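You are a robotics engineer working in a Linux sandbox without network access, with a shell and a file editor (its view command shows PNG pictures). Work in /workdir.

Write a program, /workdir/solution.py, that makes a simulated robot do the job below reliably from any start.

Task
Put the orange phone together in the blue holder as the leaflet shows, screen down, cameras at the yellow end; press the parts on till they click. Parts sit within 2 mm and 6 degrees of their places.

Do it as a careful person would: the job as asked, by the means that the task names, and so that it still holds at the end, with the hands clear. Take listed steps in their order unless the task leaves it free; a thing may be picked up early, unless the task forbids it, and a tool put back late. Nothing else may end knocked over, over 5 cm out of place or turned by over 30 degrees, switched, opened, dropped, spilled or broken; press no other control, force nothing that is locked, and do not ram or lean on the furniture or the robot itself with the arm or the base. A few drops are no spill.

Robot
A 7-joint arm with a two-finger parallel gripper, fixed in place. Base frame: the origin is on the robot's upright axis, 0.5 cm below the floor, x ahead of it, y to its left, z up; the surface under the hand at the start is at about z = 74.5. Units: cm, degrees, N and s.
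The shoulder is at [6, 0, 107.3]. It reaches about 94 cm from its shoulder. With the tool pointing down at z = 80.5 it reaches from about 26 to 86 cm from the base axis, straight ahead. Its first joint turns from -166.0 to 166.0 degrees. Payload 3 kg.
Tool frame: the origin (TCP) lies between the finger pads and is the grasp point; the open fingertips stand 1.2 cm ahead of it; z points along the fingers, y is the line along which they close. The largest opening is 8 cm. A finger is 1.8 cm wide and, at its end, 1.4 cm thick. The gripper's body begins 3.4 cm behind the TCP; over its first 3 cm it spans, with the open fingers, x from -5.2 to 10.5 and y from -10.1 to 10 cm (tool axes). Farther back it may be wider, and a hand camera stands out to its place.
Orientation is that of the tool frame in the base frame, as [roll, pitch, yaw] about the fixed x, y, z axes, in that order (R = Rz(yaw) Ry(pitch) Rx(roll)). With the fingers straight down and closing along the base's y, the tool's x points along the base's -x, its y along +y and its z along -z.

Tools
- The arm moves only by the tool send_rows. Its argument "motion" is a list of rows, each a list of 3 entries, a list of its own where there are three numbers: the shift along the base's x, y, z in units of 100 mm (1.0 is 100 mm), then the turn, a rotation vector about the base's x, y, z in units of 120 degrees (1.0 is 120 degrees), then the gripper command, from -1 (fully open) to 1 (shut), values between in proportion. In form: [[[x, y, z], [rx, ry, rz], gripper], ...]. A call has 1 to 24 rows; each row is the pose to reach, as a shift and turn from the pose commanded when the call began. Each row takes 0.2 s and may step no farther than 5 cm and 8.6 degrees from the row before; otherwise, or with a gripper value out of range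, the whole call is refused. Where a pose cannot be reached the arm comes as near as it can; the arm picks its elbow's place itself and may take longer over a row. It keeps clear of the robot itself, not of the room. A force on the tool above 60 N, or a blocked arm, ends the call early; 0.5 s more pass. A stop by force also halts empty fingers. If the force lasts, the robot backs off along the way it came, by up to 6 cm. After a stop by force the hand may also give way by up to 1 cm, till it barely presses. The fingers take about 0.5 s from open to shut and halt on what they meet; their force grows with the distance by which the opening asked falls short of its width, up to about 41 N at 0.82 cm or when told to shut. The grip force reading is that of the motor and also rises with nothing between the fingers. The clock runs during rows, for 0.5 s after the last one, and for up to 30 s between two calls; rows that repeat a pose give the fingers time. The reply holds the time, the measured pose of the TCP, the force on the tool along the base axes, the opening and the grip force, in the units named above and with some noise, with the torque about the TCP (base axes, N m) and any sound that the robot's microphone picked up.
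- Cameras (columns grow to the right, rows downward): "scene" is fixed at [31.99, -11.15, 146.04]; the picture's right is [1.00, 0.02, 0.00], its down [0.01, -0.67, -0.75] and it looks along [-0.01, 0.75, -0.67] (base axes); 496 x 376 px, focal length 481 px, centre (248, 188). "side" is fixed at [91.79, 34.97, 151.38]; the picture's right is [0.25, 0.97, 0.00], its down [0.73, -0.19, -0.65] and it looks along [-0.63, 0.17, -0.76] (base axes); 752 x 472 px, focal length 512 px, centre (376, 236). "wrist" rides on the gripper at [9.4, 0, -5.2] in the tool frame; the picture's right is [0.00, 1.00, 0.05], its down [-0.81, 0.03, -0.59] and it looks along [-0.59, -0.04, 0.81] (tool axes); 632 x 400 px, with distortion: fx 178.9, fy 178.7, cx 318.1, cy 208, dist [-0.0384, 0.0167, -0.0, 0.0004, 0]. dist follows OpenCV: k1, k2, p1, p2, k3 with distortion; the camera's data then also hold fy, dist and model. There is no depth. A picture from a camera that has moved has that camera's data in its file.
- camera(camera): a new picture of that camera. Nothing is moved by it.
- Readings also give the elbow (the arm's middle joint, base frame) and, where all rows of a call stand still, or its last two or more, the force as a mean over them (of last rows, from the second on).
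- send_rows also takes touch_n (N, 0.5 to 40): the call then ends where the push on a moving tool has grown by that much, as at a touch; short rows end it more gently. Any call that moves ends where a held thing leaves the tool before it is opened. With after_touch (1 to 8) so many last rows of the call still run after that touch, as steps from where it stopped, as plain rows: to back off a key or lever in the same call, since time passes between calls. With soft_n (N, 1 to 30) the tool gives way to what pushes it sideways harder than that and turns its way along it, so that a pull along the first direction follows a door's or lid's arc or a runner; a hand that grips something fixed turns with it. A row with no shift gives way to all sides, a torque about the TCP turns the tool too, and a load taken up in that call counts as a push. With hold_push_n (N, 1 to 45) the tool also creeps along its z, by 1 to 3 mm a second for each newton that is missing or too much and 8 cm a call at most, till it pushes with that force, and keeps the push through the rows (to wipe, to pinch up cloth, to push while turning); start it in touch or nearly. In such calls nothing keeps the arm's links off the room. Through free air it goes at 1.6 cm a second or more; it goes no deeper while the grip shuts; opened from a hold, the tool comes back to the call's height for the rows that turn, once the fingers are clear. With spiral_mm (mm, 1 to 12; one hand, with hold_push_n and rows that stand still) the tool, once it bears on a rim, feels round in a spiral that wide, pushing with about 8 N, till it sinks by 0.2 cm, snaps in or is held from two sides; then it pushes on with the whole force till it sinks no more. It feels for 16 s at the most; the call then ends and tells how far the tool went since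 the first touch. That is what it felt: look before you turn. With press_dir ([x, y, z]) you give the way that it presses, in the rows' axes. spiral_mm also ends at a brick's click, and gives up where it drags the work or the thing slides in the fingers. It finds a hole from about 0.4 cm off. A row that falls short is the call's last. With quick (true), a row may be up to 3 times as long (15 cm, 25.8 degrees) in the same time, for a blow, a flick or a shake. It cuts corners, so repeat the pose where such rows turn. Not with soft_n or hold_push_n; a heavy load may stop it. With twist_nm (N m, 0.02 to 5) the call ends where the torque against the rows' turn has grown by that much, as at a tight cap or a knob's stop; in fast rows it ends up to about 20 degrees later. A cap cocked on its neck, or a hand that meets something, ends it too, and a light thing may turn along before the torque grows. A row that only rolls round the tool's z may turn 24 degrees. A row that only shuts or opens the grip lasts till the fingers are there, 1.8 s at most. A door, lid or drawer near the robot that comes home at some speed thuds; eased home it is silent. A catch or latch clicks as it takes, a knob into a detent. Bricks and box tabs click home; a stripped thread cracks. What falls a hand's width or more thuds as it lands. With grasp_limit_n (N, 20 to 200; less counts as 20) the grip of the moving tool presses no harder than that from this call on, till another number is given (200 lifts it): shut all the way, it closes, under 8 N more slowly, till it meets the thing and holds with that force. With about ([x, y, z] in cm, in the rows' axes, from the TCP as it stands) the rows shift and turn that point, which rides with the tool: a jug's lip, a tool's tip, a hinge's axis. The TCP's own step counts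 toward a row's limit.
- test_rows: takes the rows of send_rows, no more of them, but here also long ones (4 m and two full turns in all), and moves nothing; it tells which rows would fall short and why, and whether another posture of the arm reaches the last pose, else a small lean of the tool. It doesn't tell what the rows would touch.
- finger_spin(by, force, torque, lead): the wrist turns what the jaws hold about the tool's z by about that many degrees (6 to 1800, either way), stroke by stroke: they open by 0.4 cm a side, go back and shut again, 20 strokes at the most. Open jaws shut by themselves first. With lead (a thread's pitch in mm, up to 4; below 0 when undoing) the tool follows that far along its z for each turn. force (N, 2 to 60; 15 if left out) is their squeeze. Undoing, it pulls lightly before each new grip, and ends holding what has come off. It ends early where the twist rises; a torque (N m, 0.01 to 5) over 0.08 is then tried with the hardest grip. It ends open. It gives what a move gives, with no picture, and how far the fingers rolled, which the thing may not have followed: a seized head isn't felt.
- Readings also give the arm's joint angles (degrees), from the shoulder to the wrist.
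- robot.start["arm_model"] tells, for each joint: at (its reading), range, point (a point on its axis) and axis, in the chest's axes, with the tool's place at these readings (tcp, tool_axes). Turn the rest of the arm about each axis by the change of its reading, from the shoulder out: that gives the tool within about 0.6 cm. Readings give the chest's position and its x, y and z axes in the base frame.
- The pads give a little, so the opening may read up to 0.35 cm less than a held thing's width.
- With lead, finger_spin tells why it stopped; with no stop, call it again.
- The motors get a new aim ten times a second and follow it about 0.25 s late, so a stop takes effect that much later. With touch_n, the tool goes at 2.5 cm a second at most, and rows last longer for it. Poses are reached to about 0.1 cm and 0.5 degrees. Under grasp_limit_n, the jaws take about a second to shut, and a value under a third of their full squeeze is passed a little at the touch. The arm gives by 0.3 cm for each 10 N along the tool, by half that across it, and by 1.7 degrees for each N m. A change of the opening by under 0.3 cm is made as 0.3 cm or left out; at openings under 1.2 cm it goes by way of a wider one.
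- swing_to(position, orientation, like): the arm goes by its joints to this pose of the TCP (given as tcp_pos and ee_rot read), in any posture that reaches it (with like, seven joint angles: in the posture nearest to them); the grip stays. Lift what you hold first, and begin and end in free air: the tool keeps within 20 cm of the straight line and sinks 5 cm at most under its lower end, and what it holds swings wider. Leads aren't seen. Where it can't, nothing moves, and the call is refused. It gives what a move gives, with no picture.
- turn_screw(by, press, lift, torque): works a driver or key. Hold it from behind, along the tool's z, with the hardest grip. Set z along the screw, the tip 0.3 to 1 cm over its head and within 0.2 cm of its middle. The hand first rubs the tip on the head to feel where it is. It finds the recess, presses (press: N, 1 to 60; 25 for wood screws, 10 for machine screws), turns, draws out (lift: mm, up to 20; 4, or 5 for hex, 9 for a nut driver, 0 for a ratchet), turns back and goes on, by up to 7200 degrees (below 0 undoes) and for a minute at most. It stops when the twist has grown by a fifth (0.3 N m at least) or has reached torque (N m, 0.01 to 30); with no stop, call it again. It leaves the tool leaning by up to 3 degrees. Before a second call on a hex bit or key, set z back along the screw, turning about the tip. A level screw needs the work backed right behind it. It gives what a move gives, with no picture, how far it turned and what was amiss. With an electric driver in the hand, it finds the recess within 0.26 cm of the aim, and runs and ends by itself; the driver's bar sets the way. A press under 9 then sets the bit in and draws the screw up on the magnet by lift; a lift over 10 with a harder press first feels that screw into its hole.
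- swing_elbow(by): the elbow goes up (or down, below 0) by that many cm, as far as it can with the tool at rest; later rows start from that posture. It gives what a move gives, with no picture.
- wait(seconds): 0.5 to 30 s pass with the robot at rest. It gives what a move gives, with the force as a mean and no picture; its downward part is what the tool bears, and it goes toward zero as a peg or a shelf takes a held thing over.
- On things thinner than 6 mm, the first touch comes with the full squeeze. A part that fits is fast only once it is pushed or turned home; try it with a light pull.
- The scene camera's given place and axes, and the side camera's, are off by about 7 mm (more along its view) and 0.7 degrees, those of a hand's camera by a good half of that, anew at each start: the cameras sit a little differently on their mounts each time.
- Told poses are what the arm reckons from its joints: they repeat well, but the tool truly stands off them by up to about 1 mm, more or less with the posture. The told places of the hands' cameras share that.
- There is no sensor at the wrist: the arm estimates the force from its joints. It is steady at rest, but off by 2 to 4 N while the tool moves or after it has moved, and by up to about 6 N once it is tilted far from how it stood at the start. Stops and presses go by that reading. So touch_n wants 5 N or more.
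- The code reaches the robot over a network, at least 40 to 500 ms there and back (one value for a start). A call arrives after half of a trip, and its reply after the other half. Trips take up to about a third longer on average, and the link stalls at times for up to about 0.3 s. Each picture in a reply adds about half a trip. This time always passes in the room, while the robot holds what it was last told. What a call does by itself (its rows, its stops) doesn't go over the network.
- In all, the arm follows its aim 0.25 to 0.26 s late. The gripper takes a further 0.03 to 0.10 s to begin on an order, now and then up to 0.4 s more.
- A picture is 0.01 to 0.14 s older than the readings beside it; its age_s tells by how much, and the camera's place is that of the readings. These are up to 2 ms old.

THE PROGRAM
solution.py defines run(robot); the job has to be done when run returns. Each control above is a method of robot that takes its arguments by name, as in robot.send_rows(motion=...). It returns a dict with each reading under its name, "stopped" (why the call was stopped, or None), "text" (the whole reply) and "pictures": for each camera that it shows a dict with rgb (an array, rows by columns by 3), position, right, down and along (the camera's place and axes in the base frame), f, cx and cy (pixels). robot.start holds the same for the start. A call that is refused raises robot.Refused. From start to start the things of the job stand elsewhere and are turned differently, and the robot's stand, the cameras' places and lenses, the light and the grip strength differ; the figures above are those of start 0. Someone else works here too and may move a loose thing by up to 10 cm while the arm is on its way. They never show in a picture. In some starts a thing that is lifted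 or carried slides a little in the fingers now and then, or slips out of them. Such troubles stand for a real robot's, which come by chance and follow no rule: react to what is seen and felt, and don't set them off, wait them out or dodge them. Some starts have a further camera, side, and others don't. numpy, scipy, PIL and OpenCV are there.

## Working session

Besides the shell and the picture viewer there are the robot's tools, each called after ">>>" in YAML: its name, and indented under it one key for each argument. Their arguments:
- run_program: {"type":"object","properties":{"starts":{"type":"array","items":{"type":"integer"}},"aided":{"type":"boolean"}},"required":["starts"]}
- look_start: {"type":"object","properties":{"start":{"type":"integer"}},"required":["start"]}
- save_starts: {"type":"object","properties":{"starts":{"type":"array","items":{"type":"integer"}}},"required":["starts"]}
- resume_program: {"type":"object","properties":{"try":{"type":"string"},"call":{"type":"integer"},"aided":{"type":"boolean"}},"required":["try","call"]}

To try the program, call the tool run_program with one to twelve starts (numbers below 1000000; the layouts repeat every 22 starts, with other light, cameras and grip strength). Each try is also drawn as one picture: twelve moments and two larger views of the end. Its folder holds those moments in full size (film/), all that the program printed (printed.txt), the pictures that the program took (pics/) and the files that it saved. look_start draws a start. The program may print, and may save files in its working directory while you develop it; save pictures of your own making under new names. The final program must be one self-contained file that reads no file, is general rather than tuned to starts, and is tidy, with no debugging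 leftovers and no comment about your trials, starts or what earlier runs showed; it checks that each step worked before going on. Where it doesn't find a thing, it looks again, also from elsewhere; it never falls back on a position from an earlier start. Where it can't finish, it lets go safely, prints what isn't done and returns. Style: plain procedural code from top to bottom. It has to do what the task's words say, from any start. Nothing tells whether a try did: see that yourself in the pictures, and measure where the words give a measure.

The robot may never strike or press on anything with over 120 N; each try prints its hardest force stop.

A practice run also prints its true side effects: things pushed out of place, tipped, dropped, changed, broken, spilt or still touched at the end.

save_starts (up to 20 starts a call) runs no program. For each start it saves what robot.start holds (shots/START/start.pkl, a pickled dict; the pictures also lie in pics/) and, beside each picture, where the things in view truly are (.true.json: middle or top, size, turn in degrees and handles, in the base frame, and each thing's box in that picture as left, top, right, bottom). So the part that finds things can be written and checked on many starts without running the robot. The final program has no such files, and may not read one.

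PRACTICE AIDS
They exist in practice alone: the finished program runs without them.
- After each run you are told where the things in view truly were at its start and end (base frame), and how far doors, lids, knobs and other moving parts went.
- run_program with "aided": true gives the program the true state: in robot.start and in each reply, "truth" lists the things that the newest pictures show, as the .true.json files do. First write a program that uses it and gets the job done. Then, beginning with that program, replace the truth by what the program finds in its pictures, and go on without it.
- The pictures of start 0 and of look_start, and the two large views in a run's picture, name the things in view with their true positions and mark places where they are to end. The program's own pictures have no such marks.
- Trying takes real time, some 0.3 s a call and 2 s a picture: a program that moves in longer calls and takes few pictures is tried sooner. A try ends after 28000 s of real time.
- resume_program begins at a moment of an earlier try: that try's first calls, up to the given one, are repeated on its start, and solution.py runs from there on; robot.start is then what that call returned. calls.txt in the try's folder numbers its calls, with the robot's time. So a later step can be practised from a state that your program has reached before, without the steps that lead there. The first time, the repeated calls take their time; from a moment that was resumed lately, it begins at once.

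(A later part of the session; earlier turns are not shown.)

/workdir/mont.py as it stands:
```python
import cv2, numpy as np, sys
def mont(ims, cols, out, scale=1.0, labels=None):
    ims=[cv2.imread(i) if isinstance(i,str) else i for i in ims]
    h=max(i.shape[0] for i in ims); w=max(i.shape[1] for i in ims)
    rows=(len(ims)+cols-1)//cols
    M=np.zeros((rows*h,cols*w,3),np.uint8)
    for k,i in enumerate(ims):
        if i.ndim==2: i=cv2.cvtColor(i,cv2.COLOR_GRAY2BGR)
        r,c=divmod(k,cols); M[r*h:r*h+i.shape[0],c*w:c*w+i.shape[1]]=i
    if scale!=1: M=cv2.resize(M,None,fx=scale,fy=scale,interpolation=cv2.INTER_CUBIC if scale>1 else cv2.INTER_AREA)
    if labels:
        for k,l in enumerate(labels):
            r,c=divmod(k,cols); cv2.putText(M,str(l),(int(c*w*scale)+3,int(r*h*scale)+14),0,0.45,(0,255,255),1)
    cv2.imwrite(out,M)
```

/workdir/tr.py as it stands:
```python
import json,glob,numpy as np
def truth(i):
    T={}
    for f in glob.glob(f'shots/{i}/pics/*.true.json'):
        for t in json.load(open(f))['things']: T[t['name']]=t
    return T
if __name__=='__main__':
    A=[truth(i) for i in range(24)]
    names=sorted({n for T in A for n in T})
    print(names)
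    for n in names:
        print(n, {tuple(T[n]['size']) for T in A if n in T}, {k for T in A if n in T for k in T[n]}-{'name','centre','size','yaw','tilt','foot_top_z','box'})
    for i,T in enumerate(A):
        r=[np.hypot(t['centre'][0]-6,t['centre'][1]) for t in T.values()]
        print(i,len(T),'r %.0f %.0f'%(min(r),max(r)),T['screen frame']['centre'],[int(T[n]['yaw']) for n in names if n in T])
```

```bash
cd /workdir; python3 -c "
import pickle,numpy as np
from tr import truth
for i in range(24):
    s=pickle.load(open(f'shots/{i}/start.pkl','rb')); T=truth(i)
    p=np.array(s['arm_model']['point'][0])@np.array(s['chest axes'])+s['chest position']
    print(i,s['chest position'],s['chest axes'][0],s['arm_model']['point'][0], [(n,round(float(np.hypot(*(np.array(t['centre'])-p)[:2])),1)) for n,t in T.items() if np.hypot(*(np.array(t['centre'])-p)[:2])>78])
    if 'module rest' in T: print(T['module rest'])
"
```

```text
0 [-0.0, -0.01, 107.29] [1.0, -0.0002, 0.0] [6.0, 0.0, 0.0] [('screen frame', 78.7), ('yellow-edged battery', 83.3), ('orange back shell', 79.5)]
1 [-0.0, 0.0, 107.3] [1.0, -0.0001, 0.0] [6.0, 0.0, 0.0] []
2 [-0.02, 0.01, 107.32] [1.0, 0.0004, 0.0] [6.0, 0.0, 0.0] [('copper heat spreader', 79.3), ('round vibration motor', 81.7), ('lens cover', 79.6), ('round fingerprint reader', 84.8)]
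3 [0.01, -0.0, 107.29] [1.0, 0.0002, 0.0] [6.0, 0.0, 0.0] [('black earpiece', 78.1), ('silver memory module', 79.3), ('copper heat spreader', 81.2), ('yellow-edged battery', 82.7), ('orange back shell', 85.4)]
4 [0.01, 0.01, 107.3] [1.0, 0.0, 0.0] [6.0, 0.0, 0.0] [('silver memory module', 78.5)]
5 [-0.01, -0.0, 107.3] [1.0, 0.0, 0.0] [6.0, 0.0, 0.0] []
6 [0.01, 0.0, 107.3] [1.0, 0.0, 0.0] [6.0, 0.0, 0.0] [('yellow-edged battery', 83.2), ('orange back shell', 81.6)]
7 [0.0, 0.0, 107.3] [1.0, -0.0002, 0.0] [6.0, 0.0, 0.0] []
8 [0.01, -0.02, 107.3] [1.0, 0.0, 0.0] [6.0, 0.0, 0.0] [('orange back shell', 82.7)]
9 [0.0, -0.01, 107.3] [1.0, 0.0001, 0.0] [6.0, 0.0, 0.0] [('yellow-edged battery', 78.4), ('orange back shell', 82.5)]
10 [-0.01, 0.03, 107.3] [1.0, 0.0, 0.0] [6.0, 0.0, 0.0] [('silver memory module', 80.1), ('copper heat spreader', 83.8), ('round vibration motor', 79.0), ('yellow-edged battery', 81.6), ('orange back shell', 85.6)]
11 [0.03, -0.0, 107.3] [1.0, 0.0, 0.0] [6.0, 0.0, 0.0] [('green main board', 82.2)]
12 [-0.01, -0.01, 107.3] [1.0, 0.0, 0.0] [6.0, 0.0, 0.0] [('green main board', 79.1), ('yellow-edged battery', 84.0), ('orange back shell', 79.9)]
13 [-0.0, 0.0, 107.3] [1.0, 0.0003, 0.0] [6.0, 0.0, 0.0] [('yellow-edged battery', 80.3)]
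14 [0.01, -0.01, 107.31] [1.0, 0.0, 0.0] [6.0, 0.0, 0.0] [('copper heat spreader', 78.3)]
{'name': 'module rest', 'centre': [43.3, 60.0, 74.2], 'size': [33.0, 17.1, 1.5], 'yaw': -24.0, 'tilt': 0, 'foot_top_z': [73.5, 75.0], 'box': [167, 189, 238, 302]}
15 [0.0, 0.02, 107.3] [1.0, 0.0, 0.0] [6.0, 0.0, 0.0] [('yellow-edged battery', 81.6), ('orange back shell', 82.0)]
16 [0.01, -0.01, 107.31] [1.0, 0.0, 0.0] [6.0, 0.0, 0.0] []
17 [0.01, -0.01, 107.31] [1.0, 0.0, 0.0] [6.0, 0.0, 0.0] []
18 [-0.0, -0.0, 107.29] [1.0, 0.0003, 0.0] [6.0, 0.0, 0.0] []
19 [-0.0, -0.0, 107.3] [1.0, 0.0004, 0.0] [6.0, 0.0, 0.0] []
20 [0.01, -0.0, 107.29] [1.0, 0.0001, 0.0] [6.0, 0.0, 0.0] [('yellow-edged battery', 79.2), ('orange back shell', 81.0)]
21 [-0.01, 0.0, 107.3] [1.0, -0.0004, 0.0] [6.0, 0.0, 0.0] [('orange back shell', 81.1)]
22 [-0.01, -0.01, 107.32] [1.0, 0.0, 0.0] [6.0, 0.0, 0.0] [('screen frame', 78.7), ('yellow-edged battery', 83.3), ('orange back shell', 79.5)]
23 [0.0, 0.01, 107.3] [1.0, -0.0001, 0.0] [6.0, 0.0, 0.0] []
```

>>> look_start:
  start: 4

```text
t: 0.0
tcp_pos: [47.39, 10.54, 100.91]
ee_rot: [180.0, 0.1, -179.9]
contact_force: [0.0, 0.0, 0.0]
moment: [0.0, 0.0, 0.0]
opening: 8.0
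grasp_force: 0.1
joint angles: [13.6, -16.1, 0.7, 146.1, 0.2, 50.0, 14.1]
elbow: [5.21, -0.1, 139.9]
chest position: [0.01, 0.01, 107.3]
chest axes: [[1.0, 0.0, 0.0], [0.0, 1.0, 0.0], [0.0, 0.0, 1.0]]
pictures: runs/003_start4/pics/000_scene.png, runs/003_start4/pics/000_wrist.png, runs/003_start4/pics/000_side.png
```

View /workdir/runs/003_start4/pics/000_side.png

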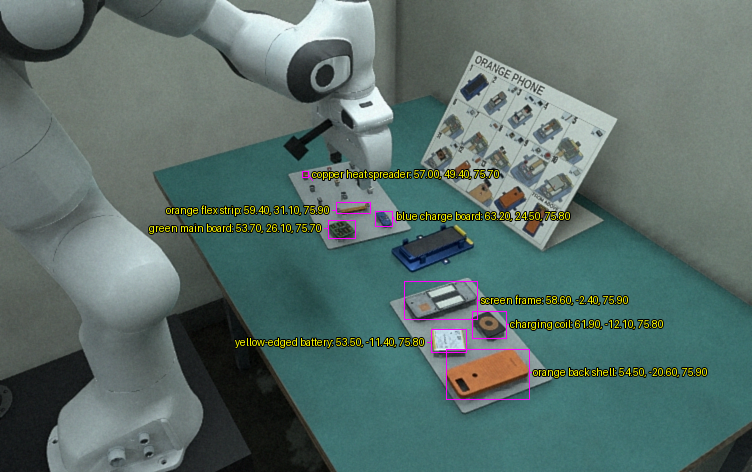

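```bash
cd /workdir; cat > dev.py <<'E'
import json,glob,pickle,numpy as np,cv2
from mont import mont
def loadpic(p):
    p=p[:-4] if p.endswith('.png') else p
    d=json.load(open(p+'.json'))
    for k in ('position','right','down','along','dist'):
        if k in d: d[k]=np.array(d[k],float)
    d['rgb']=cv2.imread(p+'.png')[:,:,::-1].copy()
    return d
def KD(c):
    return np.array([[c['f'],0,c['cx']],[0,c.get('fy',c['f']),c['cy']],[0,0,1.]]), np.array(c.get('dist',[0]*5),float)
def ray(c,uv):
    K,D=KD(c); n=cv2.undistortPoints(np.array(uv,float).reshape(-1,1,2),K,D).reshape(-1,2)
    d=n[:,:1]*c['right']+n[:,1:]*c['down']+c['along']
    return d/np.linalg.norm(d,axis=1,keepdims=True)
def tri(obs):
    A=np.zeros((3,3));b=np.zeros(3)
    for c,uv in obs:
        d=ray(c,uv)[0];M=np.eye(3)-np.outer(d,d);A+=M;b+=M@c['position']
    return np.linalg.solve(A,b)
def proj(c,P):
    P=np.asarray(P,float);Q=P-c['position']
    z=Q@c['along'];x=Q@c['right']/z;y=Q@c['down']/z
    k1,k2,p1,p2,k3=c.get('dist',[0]*5);r=x*x+y*y;g=1+r*(k1+r*(k2+r*k3))
    u=x*g+2*p1*x*y+p2*(r+2*x*x);v=y*g+p1*(r+2*y*y)+2*p2*x*y
    o=np.stack([u*c['f']+c['cx'],v*c.get('fy',c['f'])+c['cy']],-1)
    o[(z<=0)|(r>9)]=-1000
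    return o
def plane(c,O,U,V,w,h,res,interp=cv2.INTER_CUBIC):
    a=(np.arange(int(w/res))+.5)*res-w/2;b=(np.arange(int(h/res))+.5)*res-h/2
    P=np.array(O)+a[None,:,None]*np.array(U)+b[:,None,None]*np.array(V)
    m=proj(c,P).astype(np.float32)
    return cv2.remap(c['rgb'],m[...,0],m[...,1],interp)[:,:,::-1].copy()
E
python3 -c "
from dev import *
a=loadpic('shots/4/pics/000_scene');b=loadpic('shots/4/pics/000_side')
for n,u,v in [('TR',(137,36),(617,118)),('BL',(72,236),(420,166)),('BR',(192,146),(542,250)),('hold',(222,189),(433,246))]:
    print(n,tri([(a,u),(b,v)]))
"
```

```text
TR [100.98062304   0.47294103  99.51291791]
BL [84.74143788 40.68049423 73.39566259]
BR [86.90708196  0.19395095 72.80129875]
hold [67.79263306 12.00804627 74.32907177]
```

```bash
cd /workdir; cat > exlib.py <<'E'
import numpy as np, cv2, pickle
from scipy.spatial.transform import Rotation as Ro
S={}
def rot(r): return Ro.from_euler('xyz',r['ee_rot'],degrees=True).as_matrix()
def init(robot):
    S['r']=robot.start; S['p']=np.array(robot.start['tcp_pos']); S['R']=rot(robot.start); S['g']=-1.0; S['robot']=robot
def tool(yaw,pitch=0,roll=0):
    # yaw: direction in which the camera looks; pitch>0: fingers point that way
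    return Ro.from_euler('z',yaw,degrees=True).as_matrix()@Ro.from_euler('y',-pitch,degrees=True).as_matrix()@Ro.from_euler('x',roll,degrees=True).as_matrix()@np.diag([-1.,1,-1])
def go(p=None,R=None,g=None,step=4.0,hold=0,verbose=False,**kw):
    robot=S['robot']
    p=S['p'] if p is None else np.array(p,float); R=S['R'] if R is None else R
    if g is not None: S['g']=g
    d=p-S['p']; w=np.degrees(Ro.from_matrix(R@S['R'].T).as_rotvec())
    n=int(max(1,np.ceil(np.linalg.norm(d)/step),np.ceil(np.linalg.norm(w)/8)))
    k=0
    while k<n:
        m=min(n-k,24-hold)
        rows=[[list(d*(i+1)/n/10),list(w*(i+1)/n/120),S['g']] for i in range(m)]
        k+=m
        if k==n: rows+=[rows[-1]]*hold
        r=robot.send_rows(motion=rows,**kw); S['r']=r
        if r['stopped']:
            print('stopped',r['stopped']); S['p']=np.array(r['tcp_pos']); S['R']=rot(r); 
            if verbose: print(r['text'])
            return r
    S['p']=p; S['R']=R
    e=np.array(r['tcp_pos'])-p
    if verbose or np.linalg.norm(e)>0.3: print('err',e.round(2),r['text'])
    return r
def pic(): return S['robot'].camera(camera='wrist')
E
cat > ex1.py <<'E'
def run(robot):
    init(robot)
    print(robot.start.get('truth'))
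    r=go([66,12,92],tool(3),verbose=True); print(r.keys(), r['pictures'].keys())
    r=pic(); print(r['text'], r.keys())
    BL=np.array([84.7,40.7,73.4]);BR=np.array([86.9,0.2,72.8]);TR=np.array([101,0.5,99.5])
    U=BR-BL;V=TR-BR;N=np.cross(U,V);N/=np.linalg.norm(N)
    if N[0]>0:N=-N
    R=tool(3,30)
    for j,v in enumerate((0.75,0.47,0.2)):
        for u in (0.1,0.3,0.5,0.7,0.9)[::1 if j%2==0 else -1]:
            c=BL+u*U+v*V+N*16+np.array([0,0,3])
            r=go(c-R@np.array([9.4,0,-5.2]),R,hold=2); print(S['p'],r['tcp_pos'],r['joint angles']); pic()
    go([66,12,92],tool(3))
E
cat exlib.py ex1.py > solution.py
```

```text
(no output)
```

>>> run_program:
  starts: [4]
  aided: true

```text
start 4: the program ran to its end; ended at 30 s after 33 calls; force stops 0; side effects: none; picture: runs/004_start4/film.png
truly, at the start (base frame, cm): screen frame middle [58.6, -2.4, 75.9], turned 82.0 degrees; orange flex strip middle [59.4, 31.1, 75.9], turned -105.0 degrees; green main board middle [53.7, 26.1, 75.7], turned 91.0 degrees; blue charge board middle [63.2, 24.5, 75.8], turned 82.0 degrees; black earpiece middle [54.8, 37.9, 75.8], turned 80.0 degrees; silver memory module middle [68.7, 47.2, 75.7], turned -97.0 degrees; copper heat spreader middle [57.0, 49.4, 75.7], turned 66.0 degrees; large black camera middle [60.4, 37.1, 75.8], turned 65.0 degrees; small gold camera middle [61.7, 42.4, 75.8], turned 80.0 degrees; round vibration motor middle [62.9, 48.3, 75.8], turned 91.0 degrees; white loudspeaker middle [66.7, 36.0, 75.8], turned 99.0 degrees; yellow-edged battery middle [53.5, -11.4, 75.8], turned 60.0 degrees; charging coil middle [61.9, -12.1, 75.8], turned 87.0 degrees; orange back shell middle [54.5, -20.6, 75.9], turned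 81.0 degrees; lens cover middle [67.4, 41.2, 75.8], turned 98.0 degrees; round fingerprint reader middle [55.8, 43.5, 75.7], turned -100.0 degrees
truly, at the end (base frame, cm): screen frame middle [58.6, -2.4, 75.9], turned 82.0 degrees; orange flex strip middle [59.4, 31.1, 75.9], turned -105.0 degrees; green main board middle [53.7, 26.1, 75.7], turned 91.0 degrees; blue charge board middle [63.2, 24.5, 75.8], turned 82.0 degrees; black earpiece middle [54.8, 37.9, 75.8], turned 80.0 degrees; silver memory module middle [68.7, 47.2, 75.7], turned -97.0 degrees; copper heat spreader middle [57.0, 49.4, 75.7], turned 66.0 degrees; large black camera middle [60.4, 37.1, 75.8], turned 65.0 degrees; small gold camera middle [61.7, 42.4, 75.8], turned 80.0 degrees; round vibration motor middle [62.9, 48.3, 75.8], turned 91.0 degrees; white loudspeaker middle [66.7, 36.0, 75.8], turned 99.0 degrees; yellow-edged battery middle [53.5, -11.4, 75.8], turned 60.0 degrees; charging coil middle [61.9, -12.1, 75.8], turned 87.0 degrees; orange back shell middle [54.5, -20.6, 75.9], turned 81.0 degrees; lens cover middle [67.4, 41.2, 75.8], turned 98.0 degrees; round fingerprint reader middle [55.8, 43.5, 75.7], turned -100.0 degrees
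asp_force: 0.0
joint angles: [22.7, 45.7, -5.5, 89.1, -8.1, 21.9, 23.5]
elbow: [32.39, 10.2, 123.5]
joints allow a turn about the tool's z of: [130.0, -260.0]
chest position: [0.01, 0.01, 107.3]
chest axes: [[1.0, 0.0, 0.0], [0.0, 1.0, 0.0], [0.0, 0.0, 1.0]]
[84.78297023 28.2943113  89.22471743] [80.0, 23.86, 86.97] [22.7, 45.7, -5.5, 89.1, -8.1, 21.9, 23.5]
err [-4.8  -4.43 -2.18] t: 24.6
tcp_pos: [80.42, 15.76, 86.92]
ee_rot: [-179.9, 24.6, -176.9]
contact_force: [-1.2, 0.3, 1.3]
mean force: [-1.2, 0.36, 0.79]
moment: [-0.04, -0.11, -0.01]
opening: 8.0
grasp_force: 0.0
joint angles: [14.5, 42.8, -2.9, 94.6, -6.8, 18.4, 15.7]
elbow: [32.7, 6.49, 124.9]
joints allow a turn about the tool's z of: [140.0, -260.0]
chest position: [0.01, 0.01, 107.3]
chest axes: [[1.0, -0.0001, 0.0], [0.0001, 1.0, 0.0], [0.0, 0.0, 1.0]]
[85.22297023 20.1943113  89.10471743] [80.42, 15.76, 86.92] [14.5, 42.8, -2.9, 94.6, -6.8, 18.4, 15.7]
err [-4.77 -4.45 -2.2 ] t: 26.3
tcp_pos: [80.89, 7.64, 86.78]
ee_rot: [-179.9, 24.6, -176.9]
contact_force: [0.8, 1.0, -0.3]
mean force: [-0.02, 1.78, -0.13]
moment: [-0.15, 0.05, -0.06]
opening: 8.0
grasp_force: 0.0
joint angles: [5.2, 41.7, 0.5, 97.1, -5.2, 16.7, 7.1]
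elbow: [33.12, 2.5, 125.39]
joints allow a turn about the tool's z of: [150.0, -250.0]
chest position: [0.01, 0.01, 107.3]
chest axes: [[1.0, -0.0001, 0.0], [0.0001, 1.0, 0.0], [0.0, 0.0, 1.0]]
[85.66297023 12.0943113  88.98471743] [80.89, 7.64, 86.78] [5.2, 41.7, 0.5, 97.1, -5.2, 16.7, 7.1]
err [-4.77 -4.49 -2.21] t: 27.9
tcp_pos: [81.33, -0.5, 86.65]
ee_rot: [-179.9, 24.6, -176.9]
contact_force: [-0.8, 0.2, 1.1]
mean force: [-0.68, 0.16, 0.48]
moment: [0.2, 0.09, 0.15]
opening: 8.0
grasp_force: 0.1
joint angles: [-4.6, 42.0, 4.4, 96.9, -3.5, 16.6, -1.8]
elbow: [33.22, -1.48, 125.27]
joints allow a turn about the tool's z of: [160.0, -240.0]
chest position: [0.01, 0.01, 107.3]
chest axes: [[1.0, -0.0001, 0.0], [0.0001, 1.0, 0.0], [0.0, 0.0, 1.0]]
[86.10297023  3.9943113  88.86471743] [81.33, -0.5, 86.65] [-4.6, 42.0, 4.4, 96.9, -3.5, 16.6, -1.8]
err [-4.79 -4.45 -2.28] t: 29.8
tcp_pos: [61.21, 7.55, 89.72]
ee_rot: [-179.9, -5.3, -177.2]
contact_force: [0.0, 0.9, 1.7]
moment: [-0.08, 0.0, -0.04]
opening: 8.0
grasp_force: 0.1
joint angles: [2.0, 17.9, 5.8, 121.4, -2.0, 46.1, 6.2]
elbow: [23.49, 1.39, 134.81]
joints allow a turn about the tool's z of: [120.0, -250.0]
chest position: [0.02, 0.01, 107.3]
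chest axes: [[1.0, 0.0, -0.0001], [0.0, 1.0, -0.0001], [0.0001, 0.0001, 1.0]]
```

```bash
cd /workdir; cut -c1-300 runs/004_start4/printed.txt | head -48; ls runs/004_start4 runs/004_start4/pics | head -20; head -5 runs/004_start4/calls.txt | cut -c1-200; python3 -c "
from dev import *
f=sorted(glob.glob('runs/004_start4/pics/*wrist.png'))
mont([cv2.imread(x)[::-1,::-1] for x in f[2:14]],3,'v/a.png')"
```

```text
[{'name': 'screen frame', 'centre': [58.6, -2.4, 75.9], 'size': [5.7, 12.8, 0.8], 'yaw': 82.0, 'tilt': 0, 'foot_top_z': [75.6, 76.3]}, {'name': 'orange flex strip', 'centre': [59.4, 31.1, 75.9], 'size': [1.1, 7.3, 0.7], 'yaw': -105.0, 'tilt': 0, 'foot_top_z': [75.6, 76.3]}, {'name': 'green main boar
err [ 0.03  0.06 -0.02] t: 1.8
tcp_pos: [66.03, 12.06, 91.98]
ee_rot: [-179.9, -0.2, -176.9]
contact_force: [-1.7, 2.5, -0.7]
moment: [-0.31, -0.16, -0.04]
opening: 8.0
grasp_force: 0.0
joint angles: [11.6, 21.6, -0.3, 112.8, 0.1, 45.9, 8.2]
elbow: [24.9, 3.79, 133.7]
joints allow a turn about the tool's z of: [140.0, -250.0]
chest position: [-0.0, 0.01, 107.3]
chest axes: [[1.0, 0.0, 0.0001], [0.0, 1.0, 0.0], [-0.0001, 0.0, 1.0]]
dict_keys(['stopped', 'text', 't', 'tcp_pos', 'ee_rot', 'contact_force', 'moment', 'opening', 'grasp_force', 'joint angles', 'elbow', "joints allow a turn about the tool's z of", 'chest position', 'chest axes', 'truth', 'pictures']) dict_keys([])
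taken dict_keys(['stopped', 'text', 'taken', 'truth', 'pictures'])
err [-4.77 -4.45 -2.17] t: 4.7
tcp_pos: [87.33, 32.11, 101.86]
ee_rot: [-179.8, 24.6, -176.9]
contact_force: [-0.6, -0.7, 0.4]
moment: [0.05, -0.06, 0.02]
opening: 8.0
grasp_force: 0.0
joint angles: [23.7, 67.8, -2.2, 26.0, -7.2, 63.2, 22.2]
elbow: [35.8, 12.7, 111.59]
out of reach, approached as far as the arm can: row 9 (row 9: the arm is stretched; short by 3.1 cm and 2.0 degrees)
joints allow a turn about the tool's z of: [100.0, -230.0]
chest position: [0.01, 0.01, 107.3]
chest axes: [[1.0, 0.0, 0.0], [0.0, 1.0, 0.0], [0.0, 0.0, 1.0]]
[ 92.09797023  36.5593113  104.02971743] [87.33, 32.11, 101.86] [23.7, 67.8, -2.2, 26.0, -7.2, 63.2, 22.2]
err [-4.77 -4.45 -2.22] t: 6.5
tcp_pos: [87.77, 24.01, 101.69]
ee_rot: [-179.9, 24.6, -176.9]
contact_force: [-0.6, 0.9, 1.1]
mean force: [-0.82, 0.95, 1.41]
moment: [-0.02, 0.05, 0.07]
opening: 8.0
grasp_force: 0.1
joint angles: [18.4, 50.8, -2.0, 57.0, -6.0, 48.5, 17.5]
elbow: [34.31, 9.1, 120.91]
joints allow a turn about the tool's z of: [110.0, -240.0]
chest position: [0.01, 0.01, 107.3]
chest axes: [[1.0, -0.0001, 0.0], [0.0001, 1.0, 0.0], [0.0, 0.0, 1.0]]
[ 92.53797023  28.4593113  103.90971743] [87.77, 24.01, 101.69] [18.4, 50.8, -2.0, 57.0, -6.0, 48.5, 17.5]
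err [-4.76 -4.5  -2.14] t: 8.1
tcp_pos: [88.22, 15.86, 101.65]
ee_rot: [-179.9, 24.6, -177.0]
contact_force: [-1.1, 0.2, 1.2]
mean force: [-1.11, -0.4, 0.82]
runs/004_start4:
calls.txt
film
film.png
pics
printed.txt
solution.py

runs/004_start4/pics:
000_scene.json
000_scene.png
000_side.json
000_side.png
000_wrist.json
000_wrist.png
002_wrist.json
002_wrist.png
004_wrist.json
004_wrist.png
007_wrist.json
1 1.8 s send_rows
2 1.8 s camera
3 4.7 s send_rows
4 4.7 s camera
5 6.5 s send_rows
```

View /workdir/v/a.png

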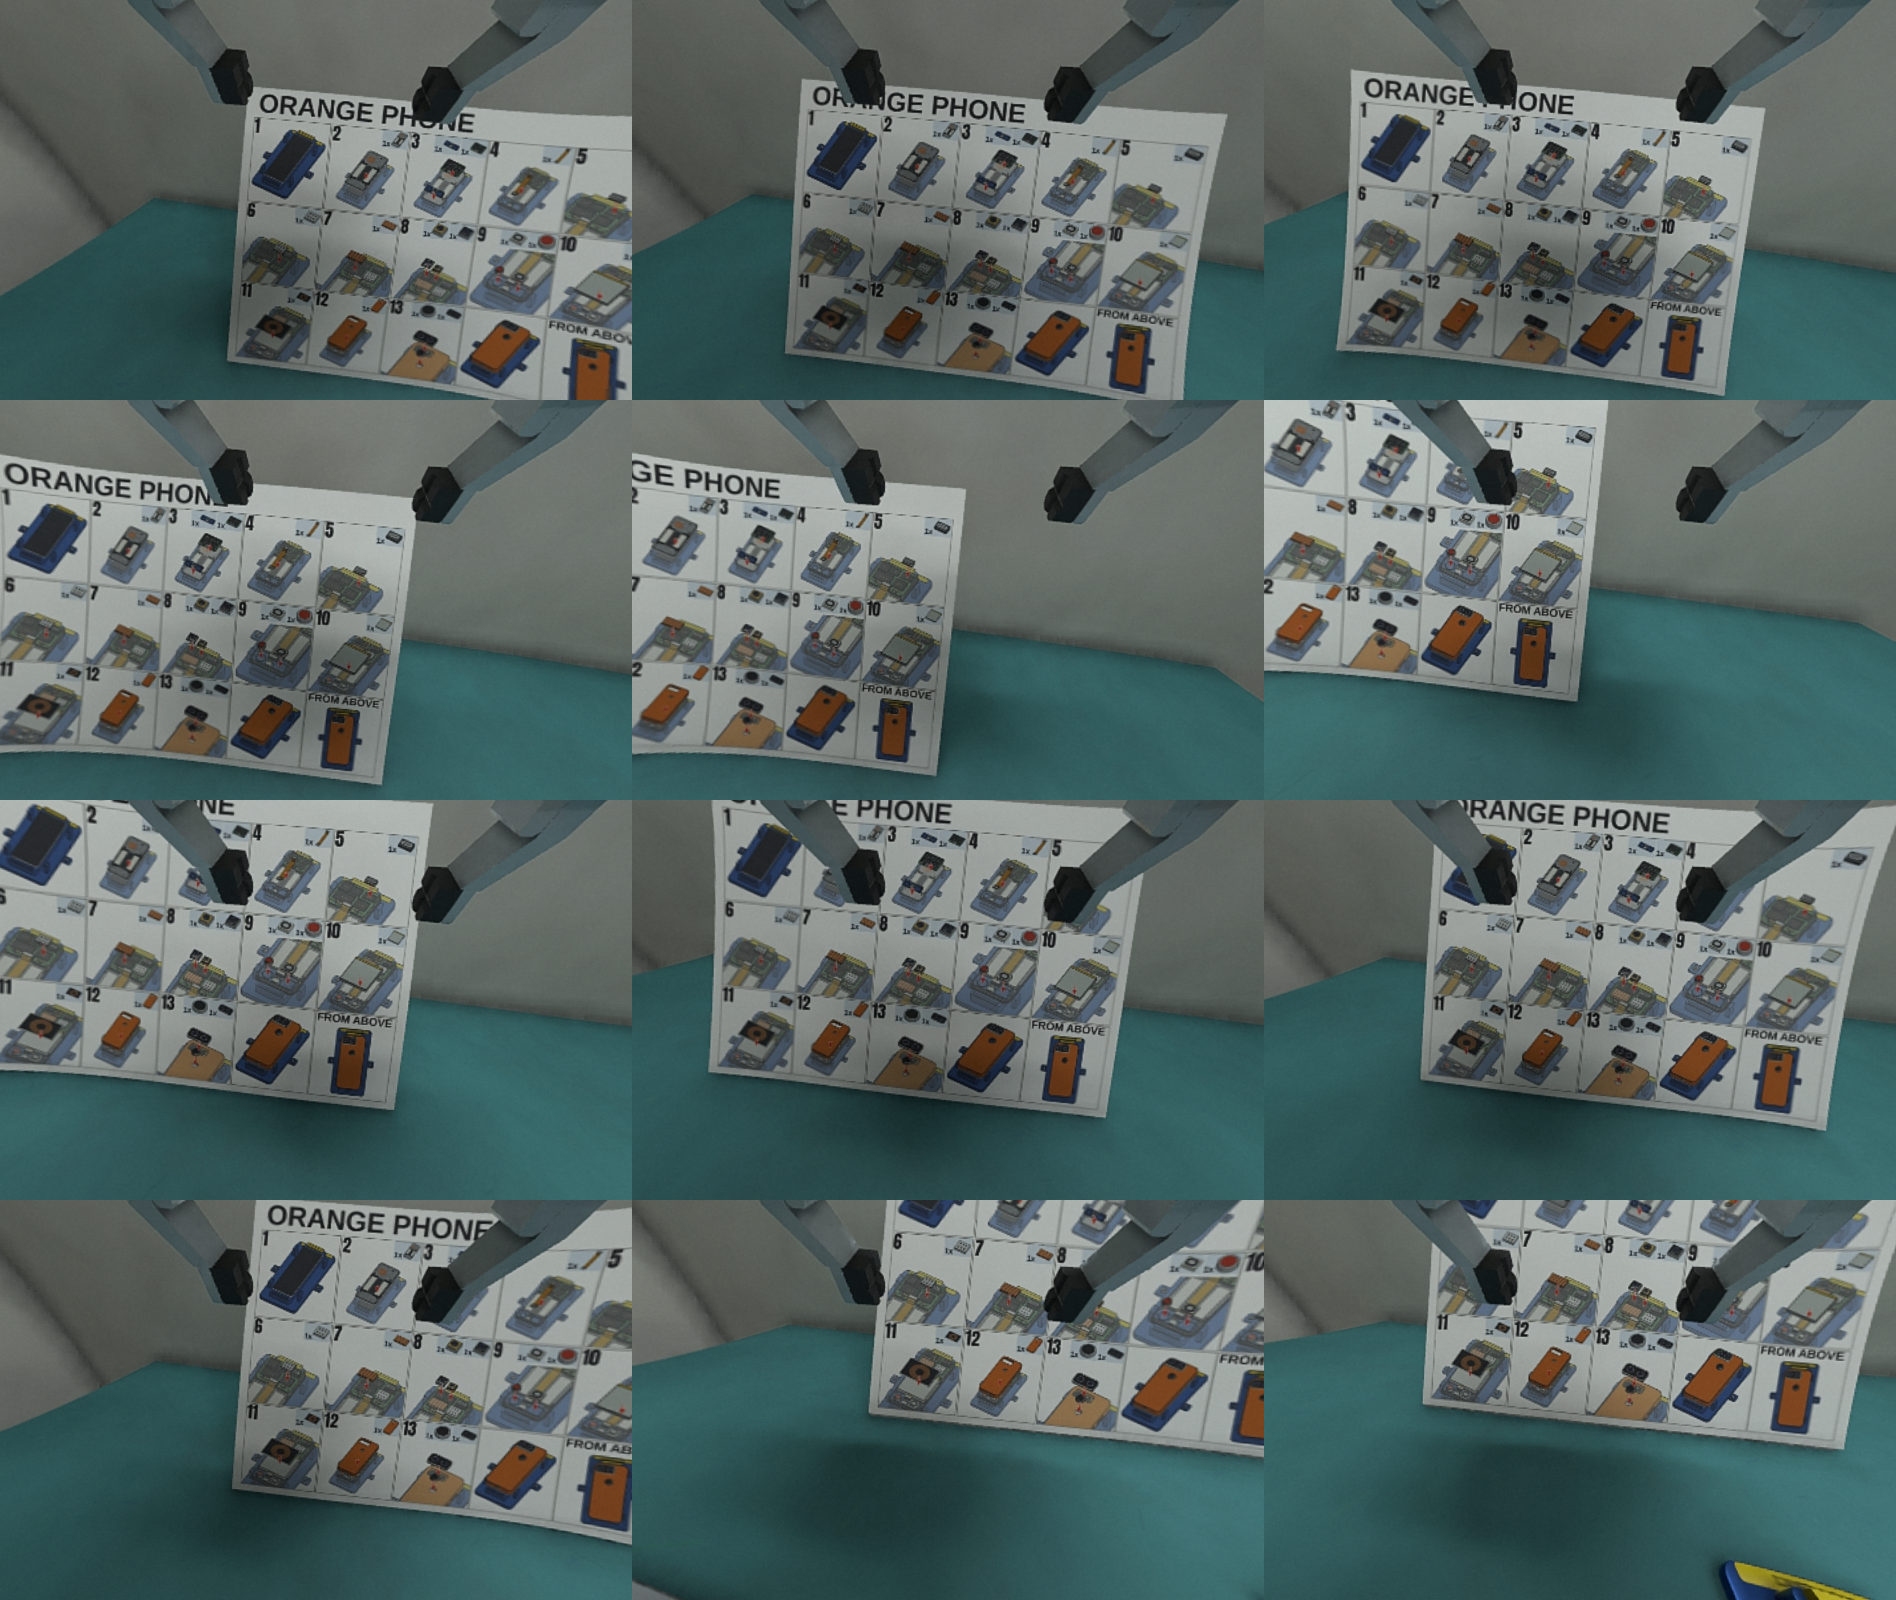

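```bash
cd /workdir; python3 -c "
from dev import *
mont([f'shots/23/pics/000_{c}.png' for c in ('scene','side','wrist')],2,'v/a.png')"
```

```text
(no output)
```

View /workdir/v/a.png

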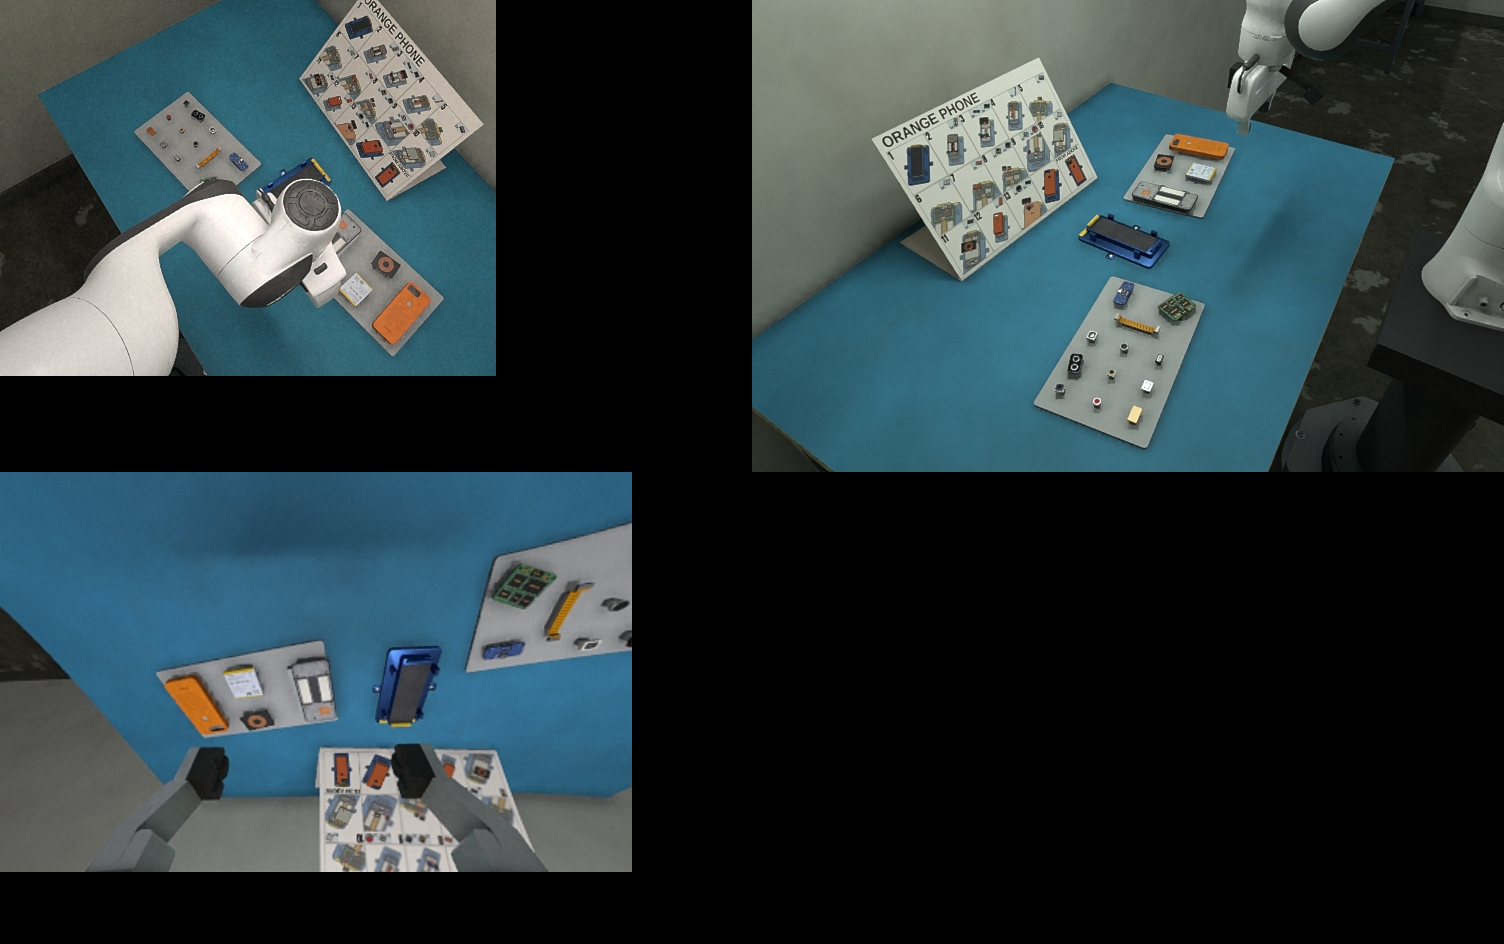

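```bash
cd /workdir; python3 -c "
from dev import *
a=loadpic('shots/23/pics/000_scene');b=loadpic('shots/23/pics/000_side');w=loadpic('shots/23/pics/000_wrist')
for n,u,v,x in [('TR',(482,125),(287,58),None),('BL',(300,78),(211,280),(496,278)),('BR',(389,200),(344,178),(320,275)),('yel',(320,169),(337,225),(397,251))]:
    print(n,tri([(a,u),(b,v)]+([(w,x)] if x else [])))
print(tri([(b,(372,238)),(w,(408,214))]))
"
```

```text
TR [95.24883395  6.26095802 99.38987336]
BL [83.94062088 47.19503352 74.09069391]
BR [81.45836404  6.93981314 73.75549039]
yel [72.42118987 22.37458    74.83595748]
[64.11923435 21.74224782 74.45014975]
```

```bash
cd /workdir; sed -i "s/        if r\['stopped'\]:/        if r['stopped'] or 'out of reach' in r['text']:/" exlib.py; cat > ex1.py <<'E'
def run(robot):
    init(robot)
    BL=np.array([83.9,47.2,73.9]);BR=np.array([81.5,6.9,73.9]);TR=np.array([95.2,6.2,99.4])
    U=BR-BL;V=TR-BR;N=np.cross(U,V);N/=np.linalg.norm(N)
    if N[0]>0:N=-N
    R=tool(-3,55)
    go([66,20,98],R)
    for j,v in enumerate((0.72,0.45,0.18)):
        for u in (0.11,0.3,0.5,0.7,0.89)[::-1 if j%2==0 else 1]:
            c=BL+u*U+v*V+N*9.3-V/np.linalg.norm(V)*(1.5 if j<2 else 0)
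            r=go(c-R@np.array([9.4,0,-5.2]),R,hold=2); print(S['p'].round(1),r['tcp_pos'],r['joint angles']); pic()
    go([66,12,98],tool(3))
E
cat exlib.py ex1.py > solution.py
```

```text
(no output)
```

>>> run_program:
  starts: [23]

```text
start 23: the program ran to its end; ended at 33 s after 32 calls; force stops 0; side effects: none; picture: runs/005_start23/film.png
truly, at the start (base frame, cm): screen frame middle [64.8, 5.9, 75.2], turned -82.0 degrees; orange flex strip middle [51.4, 39.6, 75.1], turned 99.0 degrees; green main board middle [47.6, 32.5, 75.0], turned -108.0 degrees; blue charge board middle [57.1, 34.7, 75.1], turned 101.0 degrees; black earpiece middle [44.8, 43.7, 75.0], turned 99.0 degrees; silver memory module middle [43.9, 48.9, 75.0], turned 99.0 degrees; copper heat spreader middle [43.1, 53.9, 74.9], turned -81.0 degrees; large black camera middle [54.8, 56.2, 75.1], turned 111.0 degrees; small gold camera middle [49.7, 49.9, 75.1], turned 99.0 degrees; round vibration motor middle [48.8, 55.1, 75.0], turned 99.0 degrees; white loudspeaker middle [56.4, 45.6, 75.0], turned 99.0 degrees; yellow-edged battery middle [62.0, -6.1, 75.1], turned 98.0 degrees; charging coil middle [71.3, -5.4, 75.0], turned -71.0 degrees; orange back shell middle [67.3, -15.5, 75.2], turned -79.0 degrees; lens cover middle [55.5, 51.4, 75.0], turned 116.0 degrees; round fingerprint reader middle [50.7, 44.7, 75.0], turned -75.0 degrees
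truly, at the end (base frame, cm): screen frame middle [64.8, 5.9, 75.2], turned -82.0 degrees; orange flex strip middle [51.4, 39.6, 75.1], turned 99.0 degrees; green main board middle [47.6, 32.5, 75.0], turned -108.0 degrees; blue charge board middle [57.1, 34.7, 75.1], turned 101.0 degrees; black earpiece middle [44.8, 43.7, 75.0], turned 99.0 degrees; silver memory module middle [43.9, 48.9, 75.0], turned 99.0 degrees; copper heat spreader middle [43.1, 53.9, 74.9], turned -81.0 degrees; large black camera middle [54.8, 56.2, 75.1], turned 111.0 degrees; small gold camera middle [49.7, 49.9, 75.1], turned 99.0 degrees; round vibration motor middle [48.8, 55.1, 75.0], turned 99.0 degrees; white loudspeaker middle [56.4, 45.6, 75.0], turned 99.0 degrees; yellow-edged battery middle [62.0, -6.1, 75.1], turned 98.0 degrees; charging coil middle [71.3, -5.4, 75.0], turned -71.0 degrees; orange back shell middle [67.3, -15.5, 75.2], turned -79.0 degrees; lens cover middle [55.5, 51.4, 75.0], turned 116.0 degrees; round fingerprint reader middle [50.7, 44.7, 75.0], turned -75.0 degrees
[ 92.4  10.8 100.1] [92.37, 10.82, 100.03] [-24.6, 61.7, 49.7, 68.6, -100.1, 28.2, 67.7]
[ 92.8  18.5 100.1] [92.84, 18.47, 100.01] [-15.3, 64.3, 48.6, 61.9, -99.0, 32.6, 68.6]
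[ 93.3  26.6 100.1] [93.32, 26.57, 100.05] [-4.2, 71.1, 50.9, 48.6, -98.8, 38.5, 65.2]
stopped None
[ 93.6  31.4 100. ] [93.57, 31.41, 100.0] [11.0, 82.9, 54.6, 21.8, -94.7, 41.4, 52.2]
stopped None
[93.5 31.5 99.9] [93.54, 31.53, 99.87] [10.8, 82.7, 54.2, 22.5, -95.0, 41.4, 53.0]
stopped None
[92.8 33.2 98.8] [92.85, 33.17, 98.79] [9.8, 86.7, 72.2, 23.6, -114.4, 45.2, 54.5]
[90.1 34.8 93.2] [90.0, 34.73, 93.21] [-0.6, 82.1, 64.8, 47.5, -120.1, 46.9, 72.9]
[89.6 26.8 93.2] [89.49, 26.69, 93.16] [-15.3, 75.9, 63.6, 65.4, -122.1, 44.8, 78.2]
[89.1 18.7 93.2] [89.05, 18.68, 93.15] [-26.2, 72.3, 63.1, 74.9, -123.2, 40.8, 79.3]
[88.7 11.  93.2] [88.6, 10.98, 93.2] [-35.0, 70.2, 62.5, 80.0, -123.6, 35.9, 78.2]
[85.7 11.2 87.6] [85.59, 11.19, 87.62] [-36.4, 70.7, 59.4, 85.8, -132.6, 36.0, 88.7]
[86.1 18.8 87.6] [86.12, 18.82, 87.68] [-28.2, 73.3, 60.8, 81.2, -131.3, 41.4, 88.5]
[86.6 26.9 87.6] [86.55, 26.86, 87.62] [-18.1, 77.2, 62.1, 73.0, -129.9, 46.0, 87.1]
[87.1 35.  87.6] [86.99, 34.94, 87.61] [-4.9, 81.7, 62.1, 58.7, -126.6, 47.8, 83.7]
stopped None
[87.4 41.7 87.6] [87.38, 41.72, 87.6] [16.4, 93.3, 68.0, 24.6, -123.3, 44.9, 70.1]
```

```bash
cd /workdir; cat > a.py <<'E'
from dev import *
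f=sorted(glob.glob('runs/005_start23/pics/*wrist.png'))[1:]
C=[loadpic(x) for x in f]
BL=np.array([83.9,47.2,73.9]);BR=np.array([81.5,6.9,73.9]);TR=np.array([95.2,6.2,99.4])
U=BR-BL;V=TR-BR
ims={};k=0
for j,v in enumerate((0.72,0.45,0.18)):
    for i in range(5)[::-1 if j%2==0 else 1]:
        u=(0.11,0.3,0.5,0.7,0.89)[i]
        c=C[k] if (j,i)!=(1,0) else C[14]
        ims[j*5+i]=plane(c,BL+u*U+v*V,U/np.linalg.norm(U),-V/np.linalg.norm(V),9.5,9.5,0.016);k+=1
mont([ims[i] for i in range(1,7)],3,'v/a.png')
mont([ims[i] for i in (7,8,9,10,12,14)],3,'v/b.png')
E
python3 a.py
```

```text
(no output)
```

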